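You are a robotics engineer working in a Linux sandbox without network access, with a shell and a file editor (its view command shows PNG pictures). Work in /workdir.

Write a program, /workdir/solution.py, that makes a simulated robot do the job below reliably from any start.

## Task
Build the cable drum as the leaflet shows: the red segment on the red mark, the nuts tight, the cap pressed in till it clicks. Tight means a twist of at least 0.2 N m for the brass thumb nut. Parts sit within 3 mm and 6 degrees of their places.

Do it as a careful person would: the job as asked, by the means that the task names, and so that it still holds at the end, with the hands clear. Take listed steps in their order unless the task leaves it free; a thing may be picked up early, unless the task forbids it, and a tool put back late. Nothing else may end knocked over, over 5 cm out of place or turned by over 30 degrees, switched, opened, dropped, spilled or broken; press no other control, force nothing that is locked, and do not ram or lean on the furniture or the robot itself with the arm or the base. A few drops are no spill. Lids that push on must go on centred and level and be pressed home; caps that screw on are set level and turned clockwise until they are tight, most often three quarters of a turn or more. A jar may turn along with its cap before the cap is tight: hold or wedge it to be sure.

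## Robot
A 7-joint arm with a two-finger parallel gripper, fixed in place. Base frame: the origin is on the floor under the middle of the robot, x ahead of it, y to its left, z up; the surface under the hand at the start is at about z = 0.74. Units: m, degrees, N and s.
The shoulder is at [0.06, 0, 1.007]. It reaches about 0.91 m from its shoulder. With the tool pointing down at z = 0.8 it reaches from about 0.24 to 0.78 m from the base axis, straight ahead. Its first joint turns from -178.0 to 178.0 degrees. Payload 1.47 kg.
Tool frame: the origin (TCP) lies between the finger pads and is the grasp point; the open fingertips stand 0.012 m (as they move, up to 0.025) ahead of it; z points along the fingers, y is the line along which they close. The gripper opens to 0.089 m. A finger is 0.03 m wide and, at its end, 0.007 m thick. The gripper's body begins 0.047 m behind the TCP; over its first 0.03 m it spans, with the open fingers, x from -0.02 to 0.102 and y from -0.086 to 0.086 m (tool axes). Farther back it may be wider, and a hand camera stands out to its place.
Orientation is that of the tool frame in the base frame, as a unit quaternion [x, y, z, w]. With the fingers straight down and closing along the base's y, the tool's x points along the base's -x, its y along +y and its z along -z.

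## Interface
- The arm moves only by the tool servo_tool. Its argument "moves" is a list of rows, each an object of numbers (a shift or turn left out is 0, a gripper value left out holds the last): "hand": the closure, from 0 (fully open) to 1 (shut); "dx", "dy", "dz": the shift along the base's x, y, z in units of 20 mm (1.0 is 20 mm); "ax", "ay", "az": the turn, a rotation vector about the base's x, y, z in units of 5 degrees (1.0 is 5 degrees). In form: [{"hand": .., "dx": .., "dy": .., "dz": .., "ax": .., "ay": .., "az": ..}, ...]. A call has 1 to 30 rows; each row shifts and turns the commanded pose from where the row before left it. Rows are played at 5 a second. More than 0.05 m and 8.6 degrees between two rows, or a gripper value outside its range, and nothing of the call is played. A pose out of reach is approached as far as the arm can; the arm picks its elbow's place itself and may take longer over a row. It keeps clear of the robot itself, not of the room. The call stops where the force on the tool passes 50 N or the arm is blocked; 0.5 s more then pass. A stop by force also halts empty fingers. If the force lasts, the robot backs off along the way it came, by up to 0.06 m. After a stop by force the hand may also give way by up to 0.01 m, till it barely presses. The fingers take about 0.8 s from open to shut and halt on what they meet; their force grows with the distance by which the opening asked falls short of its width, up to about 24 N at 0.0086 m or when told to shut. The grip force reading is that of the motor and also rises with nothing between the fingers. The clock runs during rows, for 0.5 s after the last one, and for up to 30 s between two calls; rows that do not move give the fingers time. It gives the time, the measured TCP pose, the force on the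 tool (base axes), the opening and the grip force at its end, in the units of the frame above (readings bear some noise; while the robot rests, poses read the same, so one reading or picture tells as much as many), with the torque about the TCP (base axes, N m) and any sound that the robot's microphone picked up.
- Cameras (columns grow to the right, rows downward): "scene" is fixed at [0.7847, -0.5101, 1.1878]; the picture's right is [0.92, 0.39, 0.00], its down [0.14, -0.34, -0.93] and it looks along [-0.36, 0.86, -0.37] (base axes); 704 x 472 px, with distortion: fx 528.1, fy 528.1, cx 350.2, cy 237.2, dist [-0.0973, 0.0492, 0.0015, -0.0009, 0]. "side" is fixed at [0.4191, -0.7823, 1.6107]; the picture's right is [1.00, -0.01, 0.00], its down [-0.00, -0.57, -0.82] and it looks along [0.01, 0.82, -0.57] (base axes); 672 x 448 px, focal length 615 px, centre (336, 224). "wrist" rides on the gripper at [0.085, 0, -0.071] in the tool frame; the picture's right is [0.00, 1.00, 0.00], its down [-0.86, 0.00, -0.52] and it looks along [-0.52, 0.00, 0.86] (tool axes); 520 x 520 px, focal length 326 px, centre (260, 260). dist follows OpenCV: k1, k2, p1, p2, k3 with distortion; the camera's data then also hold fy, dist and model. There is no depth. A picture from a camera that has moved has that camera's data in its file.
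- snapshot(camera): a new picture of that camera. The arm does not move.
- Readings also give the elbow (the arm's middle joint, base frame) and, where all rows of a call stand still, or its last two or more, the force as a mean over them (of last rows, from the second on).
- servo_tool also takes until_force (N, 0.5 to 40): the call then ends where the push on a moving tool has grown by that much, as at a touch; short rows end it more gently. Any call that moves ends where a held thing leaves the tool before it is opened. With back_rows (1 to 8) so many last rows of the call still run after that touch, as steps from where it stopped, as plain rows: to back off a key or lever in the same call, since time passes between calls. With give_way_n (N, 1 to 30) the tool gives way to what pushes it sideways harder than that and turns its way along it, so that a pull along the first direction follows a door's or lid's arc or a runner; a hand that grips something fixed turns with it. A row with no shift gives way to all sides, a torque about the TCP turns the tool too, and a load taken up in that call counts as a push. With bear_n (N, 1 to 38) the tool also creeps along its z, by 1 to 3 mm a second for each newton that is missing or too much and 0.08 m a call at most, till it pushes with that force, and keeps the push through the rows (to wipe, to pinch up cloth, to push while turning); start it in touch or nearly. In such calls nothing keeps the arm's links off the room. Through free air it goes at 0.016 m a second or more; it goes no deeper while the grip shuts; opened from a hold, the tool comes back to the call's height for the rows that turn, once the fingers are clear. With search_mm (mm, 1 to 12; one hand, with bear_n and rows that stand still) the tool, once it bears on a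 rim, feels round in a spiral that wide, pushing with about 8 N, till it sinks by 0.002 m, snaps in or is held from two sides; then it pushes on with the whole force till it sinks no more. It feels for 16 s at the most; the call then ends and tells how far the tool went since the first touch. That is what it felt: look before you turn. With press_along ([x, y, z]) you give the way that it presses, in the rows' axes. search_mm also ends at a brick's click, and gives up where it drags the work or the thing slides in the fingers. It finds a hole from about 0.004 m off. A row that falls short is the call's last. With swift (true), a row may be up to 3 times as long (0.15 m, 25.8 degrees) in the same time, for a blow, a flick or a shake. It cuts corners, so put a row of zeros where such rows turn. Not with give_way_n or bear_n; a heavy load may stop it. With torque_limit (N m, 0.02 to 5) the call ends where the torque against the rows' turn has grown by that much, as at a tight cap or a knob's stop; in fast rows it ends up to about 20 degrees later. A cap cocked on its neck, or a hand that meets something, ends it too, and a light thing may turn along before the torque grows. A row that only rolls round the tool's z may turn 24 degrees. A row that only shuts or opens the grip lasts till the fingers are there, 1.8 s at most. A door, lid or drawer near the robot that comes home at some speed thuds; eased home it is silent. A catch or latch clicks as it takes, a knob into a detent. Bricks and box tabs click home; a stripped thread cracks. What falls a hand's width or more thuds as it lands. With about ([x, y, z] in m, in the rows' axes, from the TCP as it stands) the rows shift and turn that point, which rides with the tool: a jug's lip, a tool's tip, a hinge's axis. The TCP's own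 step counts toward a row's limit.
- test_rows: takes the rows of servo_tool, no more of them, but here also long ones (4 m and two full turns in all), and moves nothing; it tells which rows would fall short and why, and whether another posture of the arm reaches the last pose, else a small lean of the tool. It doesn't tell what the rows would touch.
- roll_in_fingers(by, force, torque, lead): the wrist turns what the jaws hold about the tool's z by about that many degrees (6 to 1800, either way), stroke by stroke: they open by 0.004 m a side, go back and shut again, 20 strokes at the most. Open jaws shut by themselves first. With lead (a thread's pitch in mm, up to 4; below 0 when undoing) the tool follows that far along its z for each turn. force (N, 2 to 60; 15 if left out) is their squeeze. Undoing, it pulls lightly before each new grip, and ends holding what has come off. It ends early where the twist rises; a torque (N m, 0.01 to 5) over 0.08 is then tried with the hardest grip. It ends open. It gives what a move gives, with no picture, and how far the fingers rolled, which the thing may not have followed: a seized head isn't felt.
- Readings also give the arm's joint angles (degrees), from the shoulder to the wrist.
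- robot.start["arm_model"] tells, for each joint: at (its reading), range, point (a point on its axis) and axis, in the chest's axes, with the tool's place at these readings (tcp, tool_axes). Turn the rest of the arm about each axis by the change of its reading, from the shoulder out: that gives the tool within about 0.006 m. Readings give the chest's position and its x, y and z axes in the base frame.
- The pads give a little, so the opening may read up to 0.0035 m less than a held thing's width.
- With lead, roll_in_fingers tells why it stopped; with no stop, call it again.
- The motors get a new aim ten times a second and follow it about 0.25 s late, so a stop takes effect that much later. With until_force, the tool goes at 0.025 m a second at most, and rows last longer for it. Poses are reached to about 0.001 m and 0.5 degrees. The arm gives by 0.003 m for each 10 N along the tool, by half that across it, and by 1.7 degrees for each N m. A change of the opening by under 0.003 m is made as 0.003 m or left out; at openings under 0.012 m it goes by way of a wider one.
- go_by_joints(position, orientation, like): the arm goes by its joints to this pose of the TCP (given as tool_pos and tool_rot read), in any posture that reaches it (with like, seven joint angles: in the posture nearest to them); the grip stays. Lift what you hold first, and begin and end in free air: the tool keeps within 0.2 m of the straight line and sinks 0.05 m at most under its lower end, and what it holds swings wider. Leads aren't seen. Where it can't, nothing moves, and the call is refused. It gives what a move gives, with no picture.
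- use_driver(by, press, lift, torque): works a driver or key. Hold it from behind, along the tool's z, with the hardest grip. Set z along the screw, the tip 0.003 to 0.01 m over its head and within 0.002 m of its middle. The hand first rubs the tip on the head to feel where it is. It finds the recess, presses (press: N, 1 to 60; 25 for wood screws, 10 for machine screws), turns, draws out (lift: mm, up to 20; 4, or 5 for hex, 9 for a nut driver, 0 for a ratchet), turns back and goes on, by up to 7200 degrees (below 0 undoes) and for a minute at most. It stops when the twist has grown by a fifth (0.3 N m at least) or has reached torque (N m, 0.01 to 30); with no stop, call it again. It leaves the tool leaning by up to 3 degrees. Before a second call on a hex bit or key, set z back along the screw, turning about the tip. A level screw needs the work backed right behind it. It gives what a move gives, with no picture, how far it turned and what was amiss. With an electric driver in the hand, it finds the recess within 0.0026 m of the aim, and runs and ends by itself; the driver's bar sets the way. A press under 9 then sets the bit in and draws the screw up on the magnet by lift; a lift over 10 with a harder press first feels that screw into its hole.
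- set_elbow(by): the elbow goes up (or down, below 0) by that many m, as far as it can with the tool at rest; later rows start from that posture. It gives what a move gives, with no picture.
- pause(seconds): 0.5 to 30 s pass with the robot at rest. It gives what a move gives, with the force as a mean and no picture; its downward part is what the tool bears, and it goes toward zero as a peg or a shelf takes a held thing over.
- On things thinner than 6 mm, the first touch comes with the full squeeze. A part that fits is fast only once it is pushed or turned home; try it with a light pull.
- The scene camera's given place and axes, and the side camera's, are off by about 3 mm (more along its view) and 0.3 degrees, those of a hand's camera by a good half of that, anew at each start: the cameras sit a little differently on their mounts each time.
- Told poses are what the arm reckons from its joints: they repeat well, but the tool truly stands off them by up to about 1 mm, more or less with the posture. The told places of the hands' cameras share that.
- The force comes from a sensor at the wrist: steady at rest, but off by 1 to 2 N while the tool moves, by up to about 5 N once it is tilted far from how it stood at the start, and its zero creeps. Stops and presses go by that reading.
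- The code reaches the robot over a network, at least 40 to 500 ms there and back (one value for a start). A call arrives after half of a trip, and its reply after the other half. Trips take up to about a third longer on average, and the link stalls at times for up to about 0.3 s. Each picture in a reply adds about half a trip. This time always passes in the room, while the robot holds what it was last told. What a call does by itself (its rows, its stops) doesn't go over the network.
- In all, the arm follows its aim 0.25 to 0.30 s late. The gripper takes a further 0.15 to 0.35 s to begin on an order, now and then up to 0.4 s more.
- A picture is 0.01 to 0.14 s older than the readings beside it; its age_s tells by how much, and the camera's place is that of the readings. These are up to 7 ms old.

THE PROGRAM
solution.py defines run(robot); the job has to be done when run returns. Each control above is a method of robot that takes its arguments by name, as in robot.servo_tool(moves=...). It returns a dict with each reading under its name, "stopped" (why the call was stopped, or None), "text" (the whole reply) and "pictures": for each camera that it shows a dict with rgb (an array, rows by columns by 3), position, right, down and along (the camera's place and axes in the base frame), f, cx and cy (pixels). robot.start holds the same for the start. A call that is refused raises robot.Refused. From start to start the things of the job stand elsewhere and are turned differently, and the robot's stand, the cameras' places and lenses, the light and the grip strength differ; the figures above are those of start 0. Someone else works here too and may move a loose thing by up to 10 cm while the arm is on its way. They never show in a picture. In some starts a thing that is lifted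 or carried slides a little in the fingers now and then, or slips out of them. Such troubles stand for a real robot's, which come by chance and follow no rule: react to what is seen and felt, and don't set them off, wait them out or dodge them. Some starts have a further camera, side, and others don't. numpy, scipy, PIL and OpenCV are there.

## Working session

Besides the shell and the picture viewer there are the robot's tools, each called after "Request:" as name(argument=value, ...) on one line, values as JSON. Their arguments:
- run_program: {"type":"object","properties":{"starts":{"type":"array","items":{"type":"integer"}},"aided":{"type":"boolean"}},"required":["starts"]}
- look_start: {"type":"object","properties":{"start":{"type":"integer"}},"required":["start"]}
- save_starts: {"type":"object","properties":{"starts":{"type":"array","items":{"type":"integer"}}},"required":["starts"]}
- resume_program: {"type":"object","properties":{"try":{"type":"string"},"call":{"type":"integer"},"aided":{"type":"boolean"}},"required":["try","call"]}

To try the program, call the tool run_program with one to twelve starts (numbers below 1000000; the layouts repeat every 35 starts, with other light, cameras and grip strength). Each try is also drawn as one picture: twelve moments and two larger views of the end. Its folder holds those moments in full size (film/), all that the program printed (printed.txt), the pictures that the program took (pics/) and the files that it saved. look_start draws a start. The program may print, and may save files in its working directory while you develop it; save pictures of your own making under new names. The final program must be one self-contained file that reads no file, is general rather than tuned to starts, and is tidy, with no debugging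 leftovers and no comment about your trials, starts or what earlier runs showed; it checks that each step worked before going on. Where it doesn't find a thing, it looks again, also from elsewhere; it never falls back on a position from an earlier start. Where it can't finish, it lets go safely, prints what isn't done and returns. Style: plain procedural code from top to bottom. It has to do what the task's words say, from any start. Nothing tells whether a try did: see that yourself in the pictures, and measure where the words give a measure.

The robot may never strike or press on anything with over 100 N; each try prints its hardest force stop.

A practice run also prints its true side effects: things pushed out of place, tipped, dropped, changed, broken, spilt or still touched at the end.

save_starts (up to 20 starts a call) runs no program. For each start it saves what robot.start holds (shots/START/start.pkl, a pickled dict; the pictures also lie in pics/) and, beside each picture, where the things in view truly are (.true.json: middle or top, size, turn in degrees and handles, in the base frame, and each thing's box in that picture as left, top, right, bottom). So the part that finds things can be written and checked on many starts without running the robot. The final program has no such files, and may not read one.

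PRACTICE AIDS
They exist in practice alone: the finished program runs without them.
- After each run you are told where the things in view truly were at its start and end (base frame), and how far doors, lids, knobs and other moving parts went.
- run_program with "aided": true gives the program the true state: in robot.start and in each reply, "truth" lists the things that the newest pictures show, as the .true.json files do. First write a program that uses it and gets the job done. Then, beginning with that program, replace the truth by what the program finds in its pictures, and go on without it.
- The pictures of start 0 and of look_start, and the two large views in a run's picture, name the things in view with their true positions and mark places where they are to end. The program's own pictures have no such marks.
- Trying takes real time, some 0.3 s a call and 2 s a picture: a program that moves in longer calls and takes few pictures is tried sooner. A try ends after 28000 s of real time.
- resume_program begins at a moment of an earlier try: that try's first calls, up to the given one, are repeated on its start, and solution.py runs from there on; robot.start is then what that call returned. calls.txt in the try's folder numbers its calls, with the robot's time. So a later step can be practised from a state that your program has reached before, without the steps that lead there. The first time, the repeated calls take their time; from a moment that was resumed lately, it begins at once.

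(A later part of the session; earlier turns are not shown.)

```bash
cd /workdir && cat src/30_arm.py src/40_seeing.py
```

```text
# ---------------------------------------------------------------- the arm

def arm_sizes(start):
    """The shoulder's place and the (forward, up) extent of upper arm, forearm and wrist with all joints at zero."""
    told, undo, points = start["arm_model"], np.eye(4), []
    for point, axis, reading in zip(told["point"], told["axis"], told["at"]):
        points.append(apply(undo, point))
        undo = undo @ pose(point, about(unit(axis), -reading)) @ pose(-np.array(point))
    links = np.diff([points[0], points[3], points[5], apply(undo, told["tcp"])], axis=0)[:, ::2]
    return {"shoulder": points[0] + start["chest position"], "links": links}


def solve_arm(job, tools):
    """Elbow-up joint angles for tool poses, the reach left to spare, and spheres around wrist and forearm."""
    upper, fore, hand = job["arm"]["links"]
    long_upper, long_fore = norm(upper), norm(fore)
    position, tool_x, tool_y, tool_z = (np.asarray(tools)[:, None, :3, k] for k in (3, 0, 1, 2))

    def chain(roll):
        offset = tool_x * np.cos(roll)[..., None] - tool_y * np.sin(roll)[..., None]
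        wrist = position - hand[1] * tool_z + hand[0] * offset
        x, y, z = np.moveaxis(wrist - job["arm"]["shoulder"], -1, 0)
        span = np.sqrt(x * x + y * y + z * z)
        bend = np.arccos(np.clip((span ** 2 - long_upper ** 2 - long_fore ** 2) / (2 * long_upper * long_fore), -1, 1))
        rise = np.arctan2(np.hypot(x, y), z) - np.arctan2(long_fore * np.sin(bend), long_upper + long_fore * np.cos(bend))
        first, pitch = np.arctan2(y, x), rise + bend - np.arctan2(*fore)
        second = rise - np.arctan2(*upper)
        forearm = np.stack([np.sin(pitch) * np.cos(first), np.sin(pitch) * np.sin(first), np.cos(pitch)], -1)
        side = np.stack([-np.sin(first), np.cos(first), 0 * first], -1)
        hinge = np.cross(offset, tool_z)
        fifth = np.arctan2((np.cross(side, hinge) * forearm).sum(-1), (side * hinge).sum(-1))
        sixth = np.arctan2((np.cross(hinge, forearm) * tool_z).sum(-1), (forearm * tool_z).sum(-1))
        joints = np.stack([first, second, 0 * first, pitch - second, fifth, sixth, roll + 0 * first], -1)
        return (hinge * forearm).sum(-1), joints, long_upper + long_fore - span, wrist, forearm

    rolls = np.radians(np.arange(-180, 181, 10.0))
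    skew, joints = chain(rolls[None])[:2]
    crossing = skew[:, :-1] * skew[:, 1:] <= 0
    best = np.where(crossing, abs(joints[:, :-1, 4]), 9).argmin(1)
    before, after = skew[np.arange(len(best)), best], skew[np.arange(len(best)), best + 1]
    roll = rolls[best] + np.radians(10) * np.clip(before / (before - after + 1e-12), 0, 1)
    _, joints, spare, wrist, forearm = chain(roll[:, None])
    centres = [position - back * tool_z for back in (0.16, 0.2, 0.25)] + [wrist - back * forearm for back in (0, 0.08, 0.16, 0.24)]
    return np.degrees(joints[:, 0]), spare[:, 0], np.concatenate(centres, 1)


def strain(joints, spare):
    """A cost of arm postures that is infinite where the arm cannot work."""
    fourth, fifth, sixth, seventh = joints[:, 3], abs(joints[:, 4]), joints[:, 5], abs(joints[:, 6])
    possible = (spare > 0.005) & (fourth < 168) & (fifth < 120) & (sixth > -60) & (sixth < 128) & (seventh < 155)
    cost = (np.maximum(0.03 - spare, 0) * 60 + np.maximum(seventh - 100, 0) / 40 + np.maximum(fifth - 60, 0) / 60
            + np.maximum(fourth - 150, 0) / 20 + np.maximum(20 - sixth, 0) / 60)
    return np.where(possible, cost, np.inf)


def obstacles(job, without=None):
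    """Every known solid in the base frame but one part."""
    solids = ROBOT_FOOT + placed(FURNITURE + HUB["solids"], job["kit"])
    for part in job["parts"]:
        if part is not without and part is not job["held"]:
            solids += placed(MODELS[part["kind"]]["solids"], part["pose"])
    return solids


def clearance(tools, spheres, arm, solids):
    """For each tool pose, how much more room than it wants the hand and the arm have, up to 1 cm."""
    tools = np.asarray(tools)
    points = np.concatenate([spheres[:, :3] @ tools[:, :3, :3].transpose(0, 2, 1) + tools[:, None, :3, 3], arm], 1)
    radii = np.tile(np.r_[spheres[:, 3], np.full(arm.shape[1], 0.055)], len(tools))
    owner = np.repeat(np.arange(len(tools)), points.shape[1])
    points = points.reshape(-1, 3)
    low, high = (points - radii[:, None] - 0.01).T.copy(), (points + radii[:, None] + 0.01).T.copy()
    result = np.full(len(tools), 0.01)
    for solid in solids:
        shape, size, height, frame = solid
        extent = abs(frame[:3, :3]) @ [size[0], size[1] if shape == "box" else size[0], height]
        near = np.flatnonzero(low[2] < frame[2, 3] + extent[2])
        for axis in (0, 1):
            near = near[(low[axis, near] < frame[axis, 3] + extent[axis]) & (high[axis, near] > frame[axis, 3] - extent[axis])]
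        np.minimum.at(result, owner[near], distance(solid, points[near]) - radii[near])
    return result


def rate_poses(job, tools, spheres, solids):
    """The cost of putting the hand at each of the poses; infinite where it is out of reach or has no room."""
    tools = np.asarray(tools)
    joints, spare, arm = solve_arm(job, tools)
    cost = strain(joints, spare)
    usable = np.flatnonzero(np.isfinite(cost))
    for first in range(0, len(usable), 100):
        batch = usable[first:first + 100]
        room = clearance(tools[batch], spheres, arm[batch], solids)
        cost[batch] += np.where(room < 0, np.inf, np.maximum(0.003 - room, 0) * 300)
    return cost


# ---------------------------------------------------------------- moving

def command(job, name, **arguments):
    """Calls a control of the robot and keeps its readings."""
    reply = getattr(job["robot"], name)(**arguments)
    job["reading"] = reply
    log_call(job, name, arguments, reply)  #D
    return reply


def tool_pose(job):
    return pose(job["reading"]["tool_pos"], Rotation.from_quat(job["reading"]["tool_rot"]).as_matrix())


def tool_rotation(heading, tilt):
    """Fingers down with the camera toward the heading; a positive tilt raises the camera."""
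    return about(Z, heading) @ about(Y, -tilt) @ about(X, 180)


def roll_between(start, goal):
    """The turn about the tool's z, in degrees, that is left once the tool points the goal's way."""
    left = (swing(start[:3, 2], goal[:3, 2]) @ start[:3, :3]).T @ goal[:3, :3]
    return np.degrees(np.arctan2(left[1, 0], left[0, 0]))


def sweep(start, goal, step, angle_step=6.0, roll=None):
    """Poses along the straight way from start to goal, with a given roll about the tool's z if it matters."""
    roll = roll_between(start, goal) if roll is None else roll
    tilt, shift = turn_vector(swing(start[:3, 2], goal[:3, 2])), goal[:3, 3] - start[:3, 3]
    count = int(max(norm(shift) / step, np.hypot(roll, np.degrees(norm(tilt))) / angle_step)) + 1
    return [pose(start[:3, 3] + share * shift, turn(share * tilt) @ start[:3, :3] @ about(Z, share * roll))
            for share in np.arange(1, count + 1) / count]


def rows_along(start, poses):
    steps = [difference(after, before) for before, after in zip([start, *poses], poses)]
    return [dict(zip(("dx", "dy", "dz", "ax", "ay", "az"), map(float, np.r_[step[:3] / 0.02, np.degrees(step[3:]) / 5])))
            for step in steps]


def follow(job, poses, rest=1, **options):
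    """Plays a list of poses; tells whether the arm got through them unstopped."""
    for first in range(0, len(poses), 26):
        rows = rows_along(tool_pose(job), poses[first:first + 26])
        if command(job, "servo_tool", moves=rows + [{}] * rest, **options)["stopped"]:
            return False
    return True


def glide(job, goal, step=0.02, rest=1, **options):
    return follow(job, sweep(tool_pose(job), goal, step), rest, **options)


def set_hand(job, opening):
    command(job, "servo_tool", moves=[{"hand": float(np.clip(1 - opening / OPEN, 0, 1))}])


def moving_spheres(job):
    """The hand as it stands with what it carries."""
    load = placed(MODELS[job["held"]["kind"]]["solids"], job["grip"]) if job["held"] else []
    return np.vstack([hand_spheres(round(job["reading"]["opening"], 3)), spheres_on(load, 0.006, 0.001)])


def raised(job, tool, height):
    """The pose lifted to at least a height over the board, and drawn in where the arm would be stretched."""
    tool = shifted(tool, Z * max(job["kit"][2, 3] + height - tool[2, 3], 0))
    inward = unit((job["arm"]["shoulder"] - tool[:3, 3]) * [1, 1, 0])
    return shifted(tool, inward * 1.1 * max(0.012 - solve_arm(job, [tool])[1][0], 0)) if height > 0 else tool


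def find_route(job, goal):
    """The lowest free way to the goal: up, across, with the wrist turning within its range, and down."""
    start, solids = tool_pose(job), obstacles(job)
    spheres = moving_spheres(job)
    joints, _, arm = solve_arm(job, [start, goal])
    wanted_room = min(0.008, clearance([start, goal], spheres, arm, solids).min() - 0.001)
    wrist_turn = joints[1, 6] - job["reading"]["joint angles"][6]
    front = apply(job["kit"], (0, -0.1, 0))
    short = norm((goal - start)[:2, 3]) < 0.03
    for detour, height in itertools.product((False, True), (0, 0.08, 0.1, 0.125, 0.15, 0.18, 0.22, 0.27, 0.33)[not short:]):
        first, last = raised(job, start, height), raised(job, goal, height)
        roll = roll_between(first, last)
        roll += 360 * round((wrist_turn - roll) / 360)
        across = sweep(first, last, 0.025, 7.0, roll)
        if detour:
            bulge = (front - across[len(across) // 2][:3, 3]) * [1, 1, 0]
            across = sweep(first, last, 0.025 / (1 + 3 * norm(bulge) / (norm(last[:3, 3] - first[:3, 3]) + 0.02)), 7.0, roll)
            across = [shifted(step, bulge * np.sin(np.pi * (k + 1) / len(across))) for k, step in enumerate(across)]
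        way = sweep(start, first, 0.02) + across + sweep(last, goal, 0.02)
        joints, spare, arm = solve_arm(job, way)
        if spare.min() < 0.002 or joints[:, 3].max() > 172 or joints[:, 5].max() > 135:
            continue
        room = clearance(way, spheres, arm, solids)
        ends = np.minimum(*(norm(np.array(way)[:, :3, 3] - end[:3, 3], axis=1) for end in (start, goal)))
        if (room >= np.minimum(wanted_room + ends * 0.1, 0.008)).all():
            return way
    return None


def change_posture(job, goal):
    """Goes by joints, well above the bench, to the elbow-up posture over the goal."""
    above = raised(job, goal, 0.3)
    glide(job, raised(job, tool_pose(job), 0.3))
    like = [float(angle) for angle in solve_arm(job, [above])[0][0]]
    try:
        command(job, "go_by_joints", position=above[:3, 3].tolist(), like=like,
                orientation=Rotation.from_matrix(above[:3, :3]).as_quat().tolist())
    except job["robot"].Refused:
        pass


def posture_has_drifted(job):
    now, wanted = np.array(job["reading"]["joint angles"]), solve_arm(job, [tool_pose(job)])[0][0]
    return abs(now[2]) > 70 or abs(now[4] - wanted[4]) > 50 or abs(now[6] - wanted[6]) > 50


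def has_dropped(job):
    return job["held"] is not None and job["reading"]["opening"] < 0.005


def travel(job, goal):
    """Takes the hand to a pose in free air; tells whether it arrived."""
    for attempt in range(3):
        if attempt or (not job["held"] and posture_has_drifted(job)):
            change_posture(job, goal)
        way = find_route(job, goal)
        if way and follow(job, way):
            error = difference(goal, tool_pose(job))
            if norm(error[:3]) < 0.004 and norm(error[3:]) < 0.03:
                return True
        log("   travel failed", way is not None, mm(difference(goal, tool_pose(job))), job["reading"]["joint angles"], solve_arm(job, [goal])[0][0].round())  #D
        if has_dropped(job):
            break
    return False


# ---------------------------------------------------------------- pictures

def camera_pose(picture):
    axes = Rotation.from_matrix(np.c_[picture["right"], picture["down"], picture["along"]]).as_matrix()
    return pose(picture["position"], axes)


def stress_colour(levels):
    """Scales up colour against brightness, so that outlines count for more than shadows and highlights."""
    return 3 * levels - 2 * levels.mean(-1, keepdims=True)


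def make_view(job, picture, on_wrist=True):
    """A picture made ready for measuring: its camera, the hand in it, and maps of its edges and colours."""
    image, centre = picture["rgb"].astype(np.float32), np.array([picture["cx"], picture["cy"]]) - 0.5
    if picture.get("dist") is not None:
        matrix = np.array([[picture["f"], 0, centre[0]], [0, picture.get("fy", picture["f"]), centre[1]], [0, 0, 1]])
        square = matrix.copy()
        square[1, 1] = picture["f"]
        image = cv2.undistort(image, matrix, np.array(picture["dist"], float), None, square)
    levels = stress_colour(np.log(cv2.GaussianBlur(image, (0, 0), 0.9) + 20))
    dx, dy = (cv2.Sobel(levels, cv2.CV_32F, *order, scale=0.125) for order in ((1, 0), (0, 1)))
    power = (dx * dx + dy * dy).mean(2)
    grain = np.dstack([(dx * dx - dy * dy).mean(2), 2 * (dx * dy).mean(2)]) / (power + 0.04 ** 2)[..., None]
    smooth = cv2.GaussianBlur(image, (0, 0), 1)
    tool = tool_pose(job)
    return {"image": image, "grain": grain, "glare": np.clip((smooth.max(2) - 235) / 15, 0, 1), "tints": {},
            "chroma": np.log(smooth[..., ::2] + 4) - np.log(smooth[..., 1:2] + 4), "focal": picture["f"], "centre": centre,
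            "told": camera_pose(picture), "camera": camera_pose(picture) @ (job["mount"] if on_wrist else np.eye(4)),
            "tool": tool, "hand": placed(finger_solids(job["reading"]["opening"]) + HAND_BODY[:1], tool)}


def take_view(job):
    reply = job["robot"].snapshot(camera="wrist")
    view = make_view(job, reply["pictures"]["wrist"])
    keep_view(job, reply, view)  #D
    return view


def project(view, points):
    local = (points - view["camera"][:3, 3]) @ view["camera"][:3, :3]
    return local[..., :2] / np.maximum(local[..., 2:], 1e-3) * view["focal"] + view["centre"]


def sample(image, pixels):
    """Values of an image at a two-dimensional array of pixels; zero outside it."""
    return cv2.remap(image, pixels.astype(np.float32), None, cv2.INTER_LINEAR)


def in_sight(view, points, blockers):
    """Which points lie in the picture with neither the hand nor any of the solids before them."""
    pixels, eye = project(view, points), view["camera"][:3, 3]
    inside = (pixels > 4).all(1) & (pixels < np.array(view["image"].shape[1::-1]) - 5).all(1)
    inside[inside] = ~hidden(points[inside], eye, view["hand"], 0.0012) & ~hidden(points[inside], eye, blockers, -0.001)
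    return inside


def tint(job, view, kind):
    """How much each pixel has the colour of a kind of part, judged against the colour of the wood."""
    hue = HUES[kind]
    if hue not in view["tints"]:
        red, blue = np.moveaxis(view["chroma"] - job["wood"], -1, 0)
        off = (np.degrees(np.arctan2(blue, red)) - hue + 180) % 360 - 180
        match = np.clip(np.hypot(red, blue) / 0.1 - 0.6, 0, 1) * np.exp(-(off / 32) ** 4)
        if hue == HUES["white"]:
            discs = np.zeros(match.shape, np.uint8)
            for solid in obstacles(job):
                if solid[0] == "disc" and solid[1][0] > 0.099:
                    corners = np.clip(project(view, skin(solid, 0.02)), -2000, 2000)
                    cv2.fillConvexPoly(discs, cv2.convexHull(corners.astype(np.int32)), 1)
            match *= np.where(discs, np.clip(view["image"].mean(2) / job["wood level"] * 2.5 - 1.9, 0, 1), 1)
        view["tints"][hue] = np.maximum(match, 0.7 * view["glare"]).astype(np.float32)
    return view["tints"][hue]


def measure_wood(job, views):
    """Takes the colour and the brightness of the board as the standard for this light."""
    spots, values = apply(job["kit"], np.mgrid[-0.37:0.37:0.005, -0.16:0.1:0.005, 0:1].reshape(3, -1).T), []
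    for view in views:
        columns, rows = project(view, spots[in_sight(view, spots, obstacles(job))]).astype(int).T
        values.append(np.c_[view["chroma"][rows, columns], view["image"][rows, columns].mean(1)])
    *job["wood"], job["wood level"] = np.median(np.vstack(values), 0)


def edge_agreement(view, grain, points, tangents):
    """How well the picture shows edges that run along the tangents at the points."""
    pixels = project(view, points)
    x, y = np.moveaxis(project(view, points + tangents * 1e-4) - pixels, -1, 0)
    found = sample(grain, pixels)
    return (found[..., 0] * (y * y - x * x) - found[..., 1] * 2 * x * y) / (x * x + y * y + 1e-9)


# ---------------------------------------------------------------- fitting models to pictures

def seen_edges(view, shape, frame, blockers):
    points, tangents = outline(shape, frame, view["camera"][:3, 3])
    points, tangents = apply(frame, points), tangents @ frame[:3, :3].T
    keep = in_sight(view, points, blockers)
    return points[keep], tangents[keep]


def match_edges(view, shape, frame, blockers, reach):
    """For each edge sample in sight: its miss in pixels, a weight, the point, and the miss's gradient in space."""
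    points, tangents = seen_edges(view, shape, frame, blockers)
    if not len(points):
        return np.zeros(0), np.zeros(0), points, points
    pixels = project(view, points)
    along = project(view, points + tangents * 1e-4) - pixels
    along /= norm(along, axis=1, keepdims=True) + 1e-12
    normals, steps = along[:, ::-1] * [1, -1], np.arange(-reach - 1.5, reach + 1.6, 0.5)
    profile = sum(sample(view["image"], (pixels + side * along)[:, None] + steps[:, None] * normals[:, None]) for side in (-1, 0, 1)) / 3
    slope = profile[:, 4:] + profile[:, 3:-1] - profile[:, 1:-3] - profile[:, :-4]
    slope = np.sqrt((stress_colour(slope / (profile.mean(1, keepdims=True) + 30)) ** 2).mean(2))
    middle, steps, rows = slope[:, 1:-1], steps[3:-3], np.arange(len(points))
    peaks = middle * ((middle >= slope[:, :-2]) & (middle > slope[:, 2:]))
    best = (np.minimum(peaks, 0.5 + 0.1 * peaks) * np.exp(-0.5 * (steps / reach) ** 2)).argmax(1)
    before, top, after = (slope[rows, best + k] for k in range(3))
    misses = steps[best] + np.clip(0.25 * (before - after) / np.minimum(before - 2 * top + after, -1e-6), -0.5, 0.5)
    gradients = np.stack([((project(view, points + axis * 1e-5) - pixels) * normals).sum(1) for axis in (X, Y, Z)], 1) / 1e-5
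    return misses, np.clip(peaks[rows, best] / 0.3 - 0.15, 0, 1), points, gradients


def robust_step(misses, weights, rates, stiffness, pull, reach):
    """The step that best explains the misses, held by springs toward a given step."""
    step = np.zeros(rates.shape[1])
    for scale in (reach, reach / 2, reach / 3, reach / 4):
        trust = weights / (1 + ((misses - rates @ step) / scale) ** 2)
        step = np.linalg.solve(rates.T @ (rates * trust[:, None]) + stiffness, rates.T @ (trust * misses) + stiffness @ pull)
    return step


def fit(views, shape, frame, blockers, reaches, slack, axes=np.eye(3)):
    """Moves a model's pose onto the edges in the views; slack is how far it may be off along and about the axes."""
    guess, springs = frame, np.kron(np.eye(2), axes) * 2 / slack
    for reach in reaches:
        misses, weights, points, gradients = map(np.concatenate, zip(*(match_edges(view, shape, frame, blockers, reach) for view in views)))
        rates = np.c_[gradients, np.cross(points - frame[:3, 3], gradients)]
        frame = nudged(frame, robust_step(misses, weights, rates, springs @ springs.T, difference(guess, frame), reach))
    return frame


def edge_quality(views, shape, frame, blockers):
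    """The share of a model's edges in sight that the views confirm."""
    total, count = 0, 20
    for view in views:
        points, tangents = seen_edges(view, shape, frame, blockers)
        if len(points):
            total, count = total + edge_agreement(view, view["grain"], points[:, None], tangents[:, None]).sum(), count + len(points)
    return total / count


def calibrate(job, views):
    """Finds the hub's pose and the way the wrist camera sits on its mount from views of the hub."""
    stiffness = np.diag(4 / np.square([0.02, 0.02, 0.01, 2e-5, 2e-5, 0.1] + [0.004] * 3 + [0.01] * 3 + [0.0001] * 3 * len(views)))
    offsets = np.zeros((len(views), 3))
    for reach in (12, 9, 7, 5, 4, 3, 2, 2):
        blocks = []
        for index, view in enumerate(views):
            view["camera"] = camera = shifted(view["told"] @ job["mount"], offsets[index])
            misses, weights, points, gradients = match_edges(view, HUB, job["kit"], [], reach)
            blocks.append(np.c_[misses, weights, gradients, np.cross(points - job["kit"][:3, 3], gradients), -gradients @ camera[:3, :3],
                                np.cross(gradients, points - camera[:3, 3]) @ camera[:3, :3], np.kron(np.eye(len(views))[index], -gradients)])
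        table, pull = np.vstack(blocks), np.r_[np.zeros(6), difference(np.eye(4), job["mount"]), -offsets.ravel()]
        step = robust_step(table[:, 0], table[:, 1], table[:, 2:], stiffness, pull, reach)
        job["kit"], job["mount"] = nudged(job["kit"], step[:6]), job["mount"] @ nudged(np.eye(4), step[6:12])
        offsets += step[12:].reshape(-1, 3)
    quality = edge_quality(views, HUB, job["kit"], [])
    for view in views:
        view["camera"] = view["told"] @ job["mount"]
    return quality


# ---------------------------------------------------------------- looking

LOOKING = [tool_rotation(heading, tilt) for heading in range(0, 360, 15) for tilt in (-10, 0, 12, 25, 38, 50, 60)]


def viewpoint(job, target, away, wish, heading=None, without=None):
    """A free pose whose camera sees the target from a distance, as nearly as can be from the wished direction."""
    sight = job["camera_on_tool"][:3, :3] @ unit((0, -0.1, 1))
    tools = []
    for rotation, extra in itertools.product(LOOKING, (1, 1.25)):
        tools.append(pose(target - rotation @ (sight * away * extra + job["camera_on_tool"][:3, 3]), rotation))
    tools, now = np.array(tools), tool_pose(job)
    heading = now[:3, 0] if heading is None else heading
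    cost = np.array([angle_between(-tool[:3, :3] @ sight, wish) / 12 + angle_between(tool[:3, 0], heading) / 90 for tool in tools])
    cost += np.tile([0, 1], len(LOOKING)) + strain(*solve_arm(job, tools)[:2])
    spheres, solids = moving_spheres(job) + [0, 0, 0, 0.008], obstacles(job)
    blockers = obstacles(job, without)
    for index in np.argsort(cost)[:80]:
        eye = (tools[index] @ job["camera_on_tool"])[:3, 3]
        if np.isfinite(cost[index] + rate_poses(job, tools[[index]], spheres, solids)[0]):
            if without is None or not hidden(target[None], eye, blockers, 0)[0]:
                return tools[index]
    return None


def look(job, target, away, wish=Z, heading=None, without=None):
    """Goes to look at a point; gives a list of the one view, or an empty list if it cannot be had."""
    goal = viewpoint(job, target, away, wish, heading, without)
    return [take_view(job)] if goal is not None and travel(job, goal) else []
```

```bash
cd /workdir && cat src/45_kit_search.py src/50_finding.py
```

```text
# ---------------------------------------------------------------- finding the kit

TABLE_HEIGHT = 0.74
CHEEK_REST = pose((0.255, 0, 0.013))
BOARD_CORNERS = [(-0.38, -0.165, 0), (0.38, -0.165, 0), (0.38, 0.105, 0), (-0.38, 0.105, 0), (-0.38, -0.165, 0)]
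LAYOUT = model([disc(0.1, 0, HUB_TOP), disc(0.1, 0, 0.013, CHEEK_REST[:2, 3])],
               [rim(0.1, HUB_TOP, step=0.008), rim(0.1, 0.013, CHEEK_REST[:2, 3], step=0.008), line(*BOARD_CORNERS, step=0.015)])


def guess_kit(views):
    """The pose at which the board with its two dark discs best suits the views, and how well it does."""
    grains = [cv2.GaussianBlur(view["grain"], (0, 0), 2) * 2 for view in views]
    darkness = [np.exp(-(view["image"].mean(2) / view["image"].mean()) ** 4 - (view["chroma"] ** 2).sum(2) / 0.05) for view in views]

    def scores(places, rotation, edges, inside):
        total = 0
        for view, grain, dark in zip(views, grains, darkness):
            for first in range(0, len(places), 20000):
                some = places[first:first + 20000, None]
                part = (edge_agreement(view, grain, some + edges[:, :3] @ rotation.T, edges[:, 3:] @ rotation.T).mean(1)
                        + 0.5 * sample(dark, project(view, some + inside @ rotation.T)).mean(1))
                total = total + np.pad(part, (first, len(places) - first - len(part)))
        return total / len(views)

    grid = np.mgrid[0:0.9:0.008, -0.8:0.8:0.008, 0:1][..., 0].transpose(1, 2, 0) + Z * (TABLE_HEIGHT - TABLE_TOP)
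    face = rim(0.07, HUB_TOP, step=0.03)[:, :3]
    round_ones = scores(grid.reshape(-1, 3), np.eye(3), rim(0.1, HUB_TOP, step=0.015), face).reshape(grid.shape[:2])
    peaks = round_ones == ndimage.maximum_filter(round_ones, 9)
    places = grid[peaks][np.argsort(-round_ones[peaks])[:8]]
    places = (places[:, None] + np.mgrid[-1:2, -1:2, 0:1].reshape(3, -1).T * 0.006).reshape(-1, 3)
    faces = np.vstack([face, face + CHEEK_REST[:3, 3] - Z * HUB_TOP])
    table = np.array([scores(places, about(Z, yaw), LAYOUT["edges"], faces) for yaw in range(0, 360, 2)])
    yaw, place = np.unravel_index(table.argmax(), table.shape)
    frame = fit(views, LAYOUT, pose(places[place], about(Z, 2 * yaw)), [], (6, 4, 3), (0.01, 0.01, 0.001, 1e-4, 1e-4, 0.1))
    return frame, table.max()


# ---------------------------------------------------------------- finding parts

GOOD_FIT, FAIR_FIT, POOR_FIT = 0.55, 0.35, 0.2
AT_REST, LEANING = (0.004, 0.004, 0.0003, 0.003, 0.003, 0.3), (0.003, 0.003, 0.001, 0.15, 0.15, 0.3)
LEAST_LEAN = {"sleeve": 35, "nut": 14, "pin": 14, "cap": 14}
CELL = 0.003
CELLS = np.mgrid[-0.6:0.6:CELL, -0.215:0.29:CELL, 0:1][..., 0].transpose(1, 2, 0)
SQUARE = np.mgrid[-1:1:19j, -1:1:19j, 0:1].reshape(3, -1).T


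def template(view, kind, frame, blockers=None):
    """What a part at a pose should show, as a patch of edge grain and colour, with the pixel of its corner."""
    shape = MODELS[kind]
    points, tangents = outline(shape, frame, view["camera"][:3, 3])
    points, tangents = apply(frame, points), tangents @ frame[:3, :3].T
    pixels = np.clip(project(view, points), -200, 700)
    seen = np.ones(len(points), bool) if blockers is None else in_sight(view, points, blockers)
    corner = np.floor(pixels.min(0)).astype(int) - 8
    patch = np.zeros((*np.ceil(pixels.max(0) - corner).astype(int)[::-1] + 9, 3), np.float32)
    x, y = (project(view, points + tangents * 1e-4) - pixels)[seen].T
    grain = np.c_[y * y - x * x, -2 * x * y] / (x * x + y * y + 1e-9)[:, None] / max(seen.sum(), 0.7 * len(seen))
    columns, rows = np.round(pixels[seen] - corner).astype(int).T
    np.add.at(patch[..., :2], (rows, columns), 0.5 * grain)
    body = np.zeros(patch.shape[:2], np.uint8)
    for piece in shape["pieces"]:
        corners = np.clip(project(view, apply(frame, piece)), -200, 700) - corner
        cv2.fillConvexPoly(body, cv2.convexHull(np.round(corners * 8).astype(np.int32)), 1, shift=3)
    around = cv2.dilate(body, np.ones((7, 7), np.uint8)) - body
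    patch[..., 2] = 0.5 * (body / (body.sum() + 1) - around / (around.sum() + 1))
    return patch, corner


def evidence(job, view, kind, blur=0.6):
    """The maps of a view that templates are laid on."""
    grain = cv2.GaussianBlur(view["grain"], (0, 0), blur) * (0.7 + 0.4 * blur)
    return np.dstack([grain, tint(job, view, kind)]).astype(np.float32)


def window(image, corner, size):
    """A part of an image, filled up with zeros beyond its borders."""
    return cv2.warpAffine(image, np.c_[np.eye(2), -corner], (int(size[1]), int(size[0])), flags=cv2.INTER_NEAREST)


def qualities(job, views, kind, frames, blockers):
    """How well the views bear out a part at each pose, by its edges and its colour, from 0 to about 1."""
    result = np.zeros(len(frames))
    for view in views:
        image = evidence(job, view, kind)
        for index, frame in enumerate(frames):
            patch, corner = template(view, kind, frame, blockers)
            result[index] += (window(image, corner, patch.shape) * patch).sum() / len(views)
    return result


def rank_poses(job, views, kind, trials):
    """From trials of one rotation and many close places each, the best pose of each, the best first."""
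    maps = [evidence(job, view, kind, min(0.0009 * view["focal"] / norm(trials[0][1][0] - view["camera"][:3, 3]), 2.5)) for view in views]
    ranked = []
    for rotation, places in trials:
        middle, scores = places[len(places) // 2], 0
        for view, image in zip(views, maps):
            patch, corner = template(view, kind, pose(middle, rotation))
            shifts = project(view, places) - project(view, middle)
            margin = int(min(abs(shifts).max(), 100)) + 1
            response = cv2.matchTemplate(window(image, corner - margin, np.add(patch.shape, 2 * margin)), patch, cv2.TM_CCORR)
            scores += sample(response, shifts[:, None] + margin)[:, 0]
        ranked.append((scores.max(), pose(places[scores.argmax()], rotation)))
    return [frame for _, frame in sorted(ranked, key=lambda entry: -entry[0])]


def ground_height(job, points, without=None):
    """The height of the table, the board or the disc that lies under each point."""
    discs = [solid for solid in obstacles(job, without) if solid[0] == "disc" and solid[1][0] > 0.09]
    heights = np.full(points.shape[:-1], job["kit"][2, 3] + TABLE_TOP)
    for shape, size, height, frame in placed([BOARD], job["kit"]) + discs:
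        x, y = np.moveaxis((points[..., :2] - frame[:2, 3]) @ frame[:2, :2], -1, 0)
        heights = np.where(flat_distance(shape, size, x, y) < -0.0015, np.maximum(heights, frame[2, 3] + height), heights)
    return heights


def resting_trials(job, kind, near, rotations, lift):
    """For each rotation, the places around a point where the part would lie on the ground, or that much above it."""
    floor = ground_height(job, np.mgrid[-0.1:0.1:201j, -0.1:0.1:201j, 0:1][..., 0].T + near).astype(np.float32)
    trials = []
    for rotation in rotations:
        hull, places = MODELS[kind]["edges"][::3, :3] @ rotation.T, SQUARE * 0.012 + near
        places[:, 2] = lift + (sample(floor, ((places - near)[:, None, :2] + hull[:, :2] + 0.1) / 0.001) - hull[:, 2]).max(1)
        trials.append((rotation, places))
    return trials


def attitudes(kind, bearing):
    """The ways a part may lie; for a segment, those whose length runs near a bearing."""
    if kind in SEGMENTS:
        tilts = [np.eye(3), *(about(X, angle) for angle in (-90, -25, 25, 90)), about(Y, -14), about(Y, 14)]
        return [about(Z, bearing + half + step) @ tilt for half in (0, 180) for step in range(-18, 19, 6) for tilt in tilts]
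    rings = ((0, 1), (25, 8), (52, 18), (70, 20), (90, 24), (110, 20), (130, 14), (155, 8), (180, 1))
    return [about(Z, 360 * k / count) @ about(X, tilt) for tilt, count in rings[:5 if kind == "sleeve" else 9] for k in range(count)]


def search_part(job, views, kind, guess, blockers, lifts=(0,)):
    """Tries a part in many ways around a guessed pose and fits the best; gives (quality, pose)."""
    shape, best = MODELS[kind], (0, guess)
    wobbles = [np.eye(3)] + [about(polar(1, bearing), 9) for bearing in range(0, 360, 60)]
    for lift in lifts:
        ranked = rank_poses(job, views, kind, resting_trials(job, kind, guess[:3, 3], attitudes(kind, bearing_of(guess)), lift))
        level = [frame for frame in ranked if abs(frame[2, 2]) > 0.999][:2] + [frame for frame in ranked if abs(frame[2, 2]) < 0.001][:2]
        fits = [fit(views, shape, frame, blockers, (5, 3, 2, 2), LEANING if lift else AT_REST) for frame in level]
        finer = [wobble @ frame[:3, :3] for frame in ranked[:6] for wobble in wobbles]
        for frame in rank_poses(job, views, kind, resting_trials(job, kind, ranked[0][:3, 3], finer, lift))[:5] + [guess]:
            frame = fit(views, shape, frame, blockers, (6, 4, 3, 2, 2), LEANING)
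            if lift or abs(frame[2, 2]) < np.cos(np.radians(LEAST_LEAN.get(kind, 0))):
                fits.append(frame)
        scores = qualities(job, views, kind, fits, blockers) - 0.03 * (np.arange(len(fits)) >= len(level)) - 0.05 * (lift > 0)
        if scores.max() > best[0]:
            best = (scores.max(), fits[scores.argmax()])
        if best[0] > GOOD_FIT:
            break
    return best


def overlaps(job, kind, frame, without=None):
    """Whether a part at this pose would share its room with the leaflet, the hub or another part."""
    solids = [solid for solid in obstacles(job, without) if solid[0] != "box" and solid[1][0] > 0.007] + placed([LEAFLET], job["kit"])
    inner = apply(frame, np.array([piece.mean(0) for piece in MODELS[kind]["pieces"]]))
    return any(distance(solid, inner).min() < 0.002 for solid in solids)


def colour_map(job, views, kind):
    """For each cell of the table, how much the views agree that something of a part's colour stands on it."""
    cells = apply(job["kit"], CELLS).reshape(-1, 3)
    cells[:, 2] = ground_height(job, cells)
    table, solids, grey, result = placed([TABLE], job["kit"])[0], obstacles(job), HUES[kind] == HUES["white"], 0
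    alike = placed(PRINTED, job["kit"]) + [solid for solid in solids if grey and solid[0] != "box" and 0.007 < solid[1][0] < 0.099]
    for height in (0.008, 0.016, 0.024, 0.038):
        total, count = np.zeros(len(cells)), np.full(len(cells), 0.3)
        for view in views:
            eye, points = view["camera"][:3, 3], cells + Z * height
            behind = points + (points - eye) * (height / (eye[2] - points[:, 2:]))
            seen = in_sight(view, points, solids)
            seen[seen] = ~hidden(behind[seen], eye, alike, 0.002)
            if grey:
                seen[seen] = distance(table, behind[seen] * [1, 1, 0] + Z * table[3][2, 3]) < 0
            total[seen] += ndimage.map_coordinates(tint(job, view, kind), project(view, points[seen]).T[::-1], order=1)
            count[seen] += 1
        result = np.maximum(result, total / count)
    return result.reshape(CELLS.shape[:2]).astype(np.float32)


def likeliest_spot(kind, colours):
    """How well a colour map shows a part's footprint at best, with that cell and bearing."""
    x, y = np.mgrid[-18:19, -18:19] * CELL
    best = (0, None, None)
    for bearing in range(0, 180, 15) if kind in SEGMENTS else (0,):
        along, across = (x * vector[0] + y * vector[1] for vector in (polar(1, bearing), polar(1, bearing + 90)))
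        footprint = (abs(along) < 0.041) & (abs(across) < 0.014) if kind in SEGMENTS else np.hypot(x, y) < MODELS[kind]["solids"][-1][1][0]
        response = cv2.filter2D(colours, -1, (footprint / footprint.sum()).astype(np.float32))
        if response.max() > best[0]:
            best = (response.max(), CELLS[np.unravel_index(response.argmax(), response.shape)], bearing)
    return best


def views_of(views, point, blockers):
    """The few views that show a point best."""
    around = point + 0.008 * np.array([X, -X, Y, -Y])
    showing = [view for view in views if in_sight(view, around, blockers).mean() > 0.7]
    return sorted(showing, key=lambda view: norm(point - view["camera"][:3, 3]))[:3]


def candidates(job, views, kind, lifts):
    """Fits of a missing part at the likeliest spots of the table, as (quality, kind, pose)."""
    colours, found, blockers = colour_map(job, views, kind), [], obstacles(job)
    for _ in range(missing(job, kind) + 7):
        strength, cell, bearing = likeliest_spot(kind, colours)
        if strength < 0.12 or sum(entry[0] > GOOD_FIT for entry in found) >= missing(job, kind):
            break
        colours[norm(CELLS - cell, axis=2) < 0.016] = 0
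        guess = job["kit"] @ pose(cell, about(Z, bearing))
        guess[2, 3] = ground_height(job, guess[:3, 3]) + 0.02
        showing = views_of(views, guess[:3, 3] + Z * 0.012, blockers)
        if not showing:
            continue
        score, frame = search_part(job, showing, kind, guess, blockers, lifts)
        score -= 0.1 * sum(kind == other and norm(frame[:3, 3] - place) < 0.015 for other, place in job["decoys"])
        log("   seed", kind, round(strength, 2), mm(cell), [v.get("n") for v in showing], round(score, 2))  #D
        if score > POOR_FIT and not overlaps(job, kind, frame) and all(norm((frame - entry[2])[:3, 3]) > 0.012 for entry in found):
            found.append((score, kind, frame))
            for solid in placed(MODELS[kind]["solids"], frame):
                colours[distance(solid, apply(job["kit"], CELLS) * [1, 1, 0] + Z * frame[2, 3]) < 0.006] = 0
    return found


def missing(job, kind):
    return COUNTS[kind] - sum(part["kind"] == kind for part in job["parts"])


def find_parts(job, views, least, lifts=(0,)):
    """Adds what the views show of the missing parts to the known ones, the best fits first."""
    for kinds in (SEGMENTS, ("cap",), ("nut", "pin"), ("sleeve",)):
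        found = [entry for kind in kinds if missing(job, kind) for entry in candidates(job, views, kind, lifts)]
        for score, kind, frame in sorted(found, key=lambda entry: -entry[0]):
            if score > least and missing(job, kind) and not overlaps(job, kind, frame):
                job["parts"].append({"kind": kind, "pose": frame, "built": False, "tries": 0})
                log("  found", kind, round(score, 2), where(job, frame))  #D


def forget(job, part):
    job["parts"] = [other for other in job["parts"] if other is not part]


def forget_moved(job, views):
    """Drops the loose parts that the views should show and do not."""
    for part in job["parts"]:
        kind, frame, blockers = part["kind"], part["pose"], obstacles(job, part)
        body = apply(frame, np.vstack(MODELS[kind]["pieces"]) * 0.7 + Z * 0.001) if kind != "cheek" else None
        if part["built"] or body is None:
            continue
        showing = [view for view in views if norm((view["camera"] - frame)[:3, 3]) < 0.33 and in_sight(view, body, blockers).mean() > 0.8]
        if showing:
            score = qualities(job, showing, kind, [frame, fit(showing, MODELS[kind], frame, blockers, (3, 2), AT_REST)], blockers).max()
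            if score < (0.12 if kind == "sleeve" else 0.3):
                log("  gone", kind, round(score, 2), where(job, frame), [v["n"] for v in showing])  #D
                forget(job, part)


NEAR_SPOTS = [(-0.2, 0.03), (-0.36, 0.07), (-0.42, -0.07), (-0.3, -0.08), (-0.38, -0.2), (-0.25, -0.2), (-0.12, -0.2),
              (0.01, -0.2), (0.14, -0.2), (0.27, -0.19), (0.4, -0.17)]
FAR_SPOTS = [(0.5, -0.1), (0.45, 0.08), (0.3, 0.03), (0.13, 0.04), (0.05, -0.05), (-0.05, 0.03), (-0.13, -0.06), (-0.3, 0.17),
             (-0.47, 0.15), (-0.5, 0), (-0.48, -0.17)]


def survey(job, spots, height):
    """Views from above of spots of the bench."""
    set_hand(job, OPEN)
    return [view for spot in spots for view in look(job, apply(job["kit"], (*spot, 0)), height, Z, job["kit"][:3, 1])]


def all_missing(job):
    return sum(missing(job, kind) for kind in COUNTS)


def take_stock(job):
    """Looks over the bench, and farther and closer as long as parts are missing."""
    views = []
    for spots, height, least, lifts in ((NEAR_SPOTS, 0.25, 0.42, (0,)), (FAR_SPOTS, 0.26, POOR_FIT, (0, 0.012, 0.024))):
        views += survey(job, spots, height)
        forget_moved(job, views)
        find_parts(job, views, least, lifts)
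        if not all_missing(job):
            break
    job["unfound"] = all_missing(job)


def keep_track(job, views):
    """Checks the known parts against new views, and searches for those that have been moved or have fallen."""
    forget_moved(job, views)
    if all_missing(job) > job["unfound"]:
        find_parts(job, views, 0.5, (0, 0.012))
    if all_missing(job) > job["unfound"]:
        take_stock(job)
```

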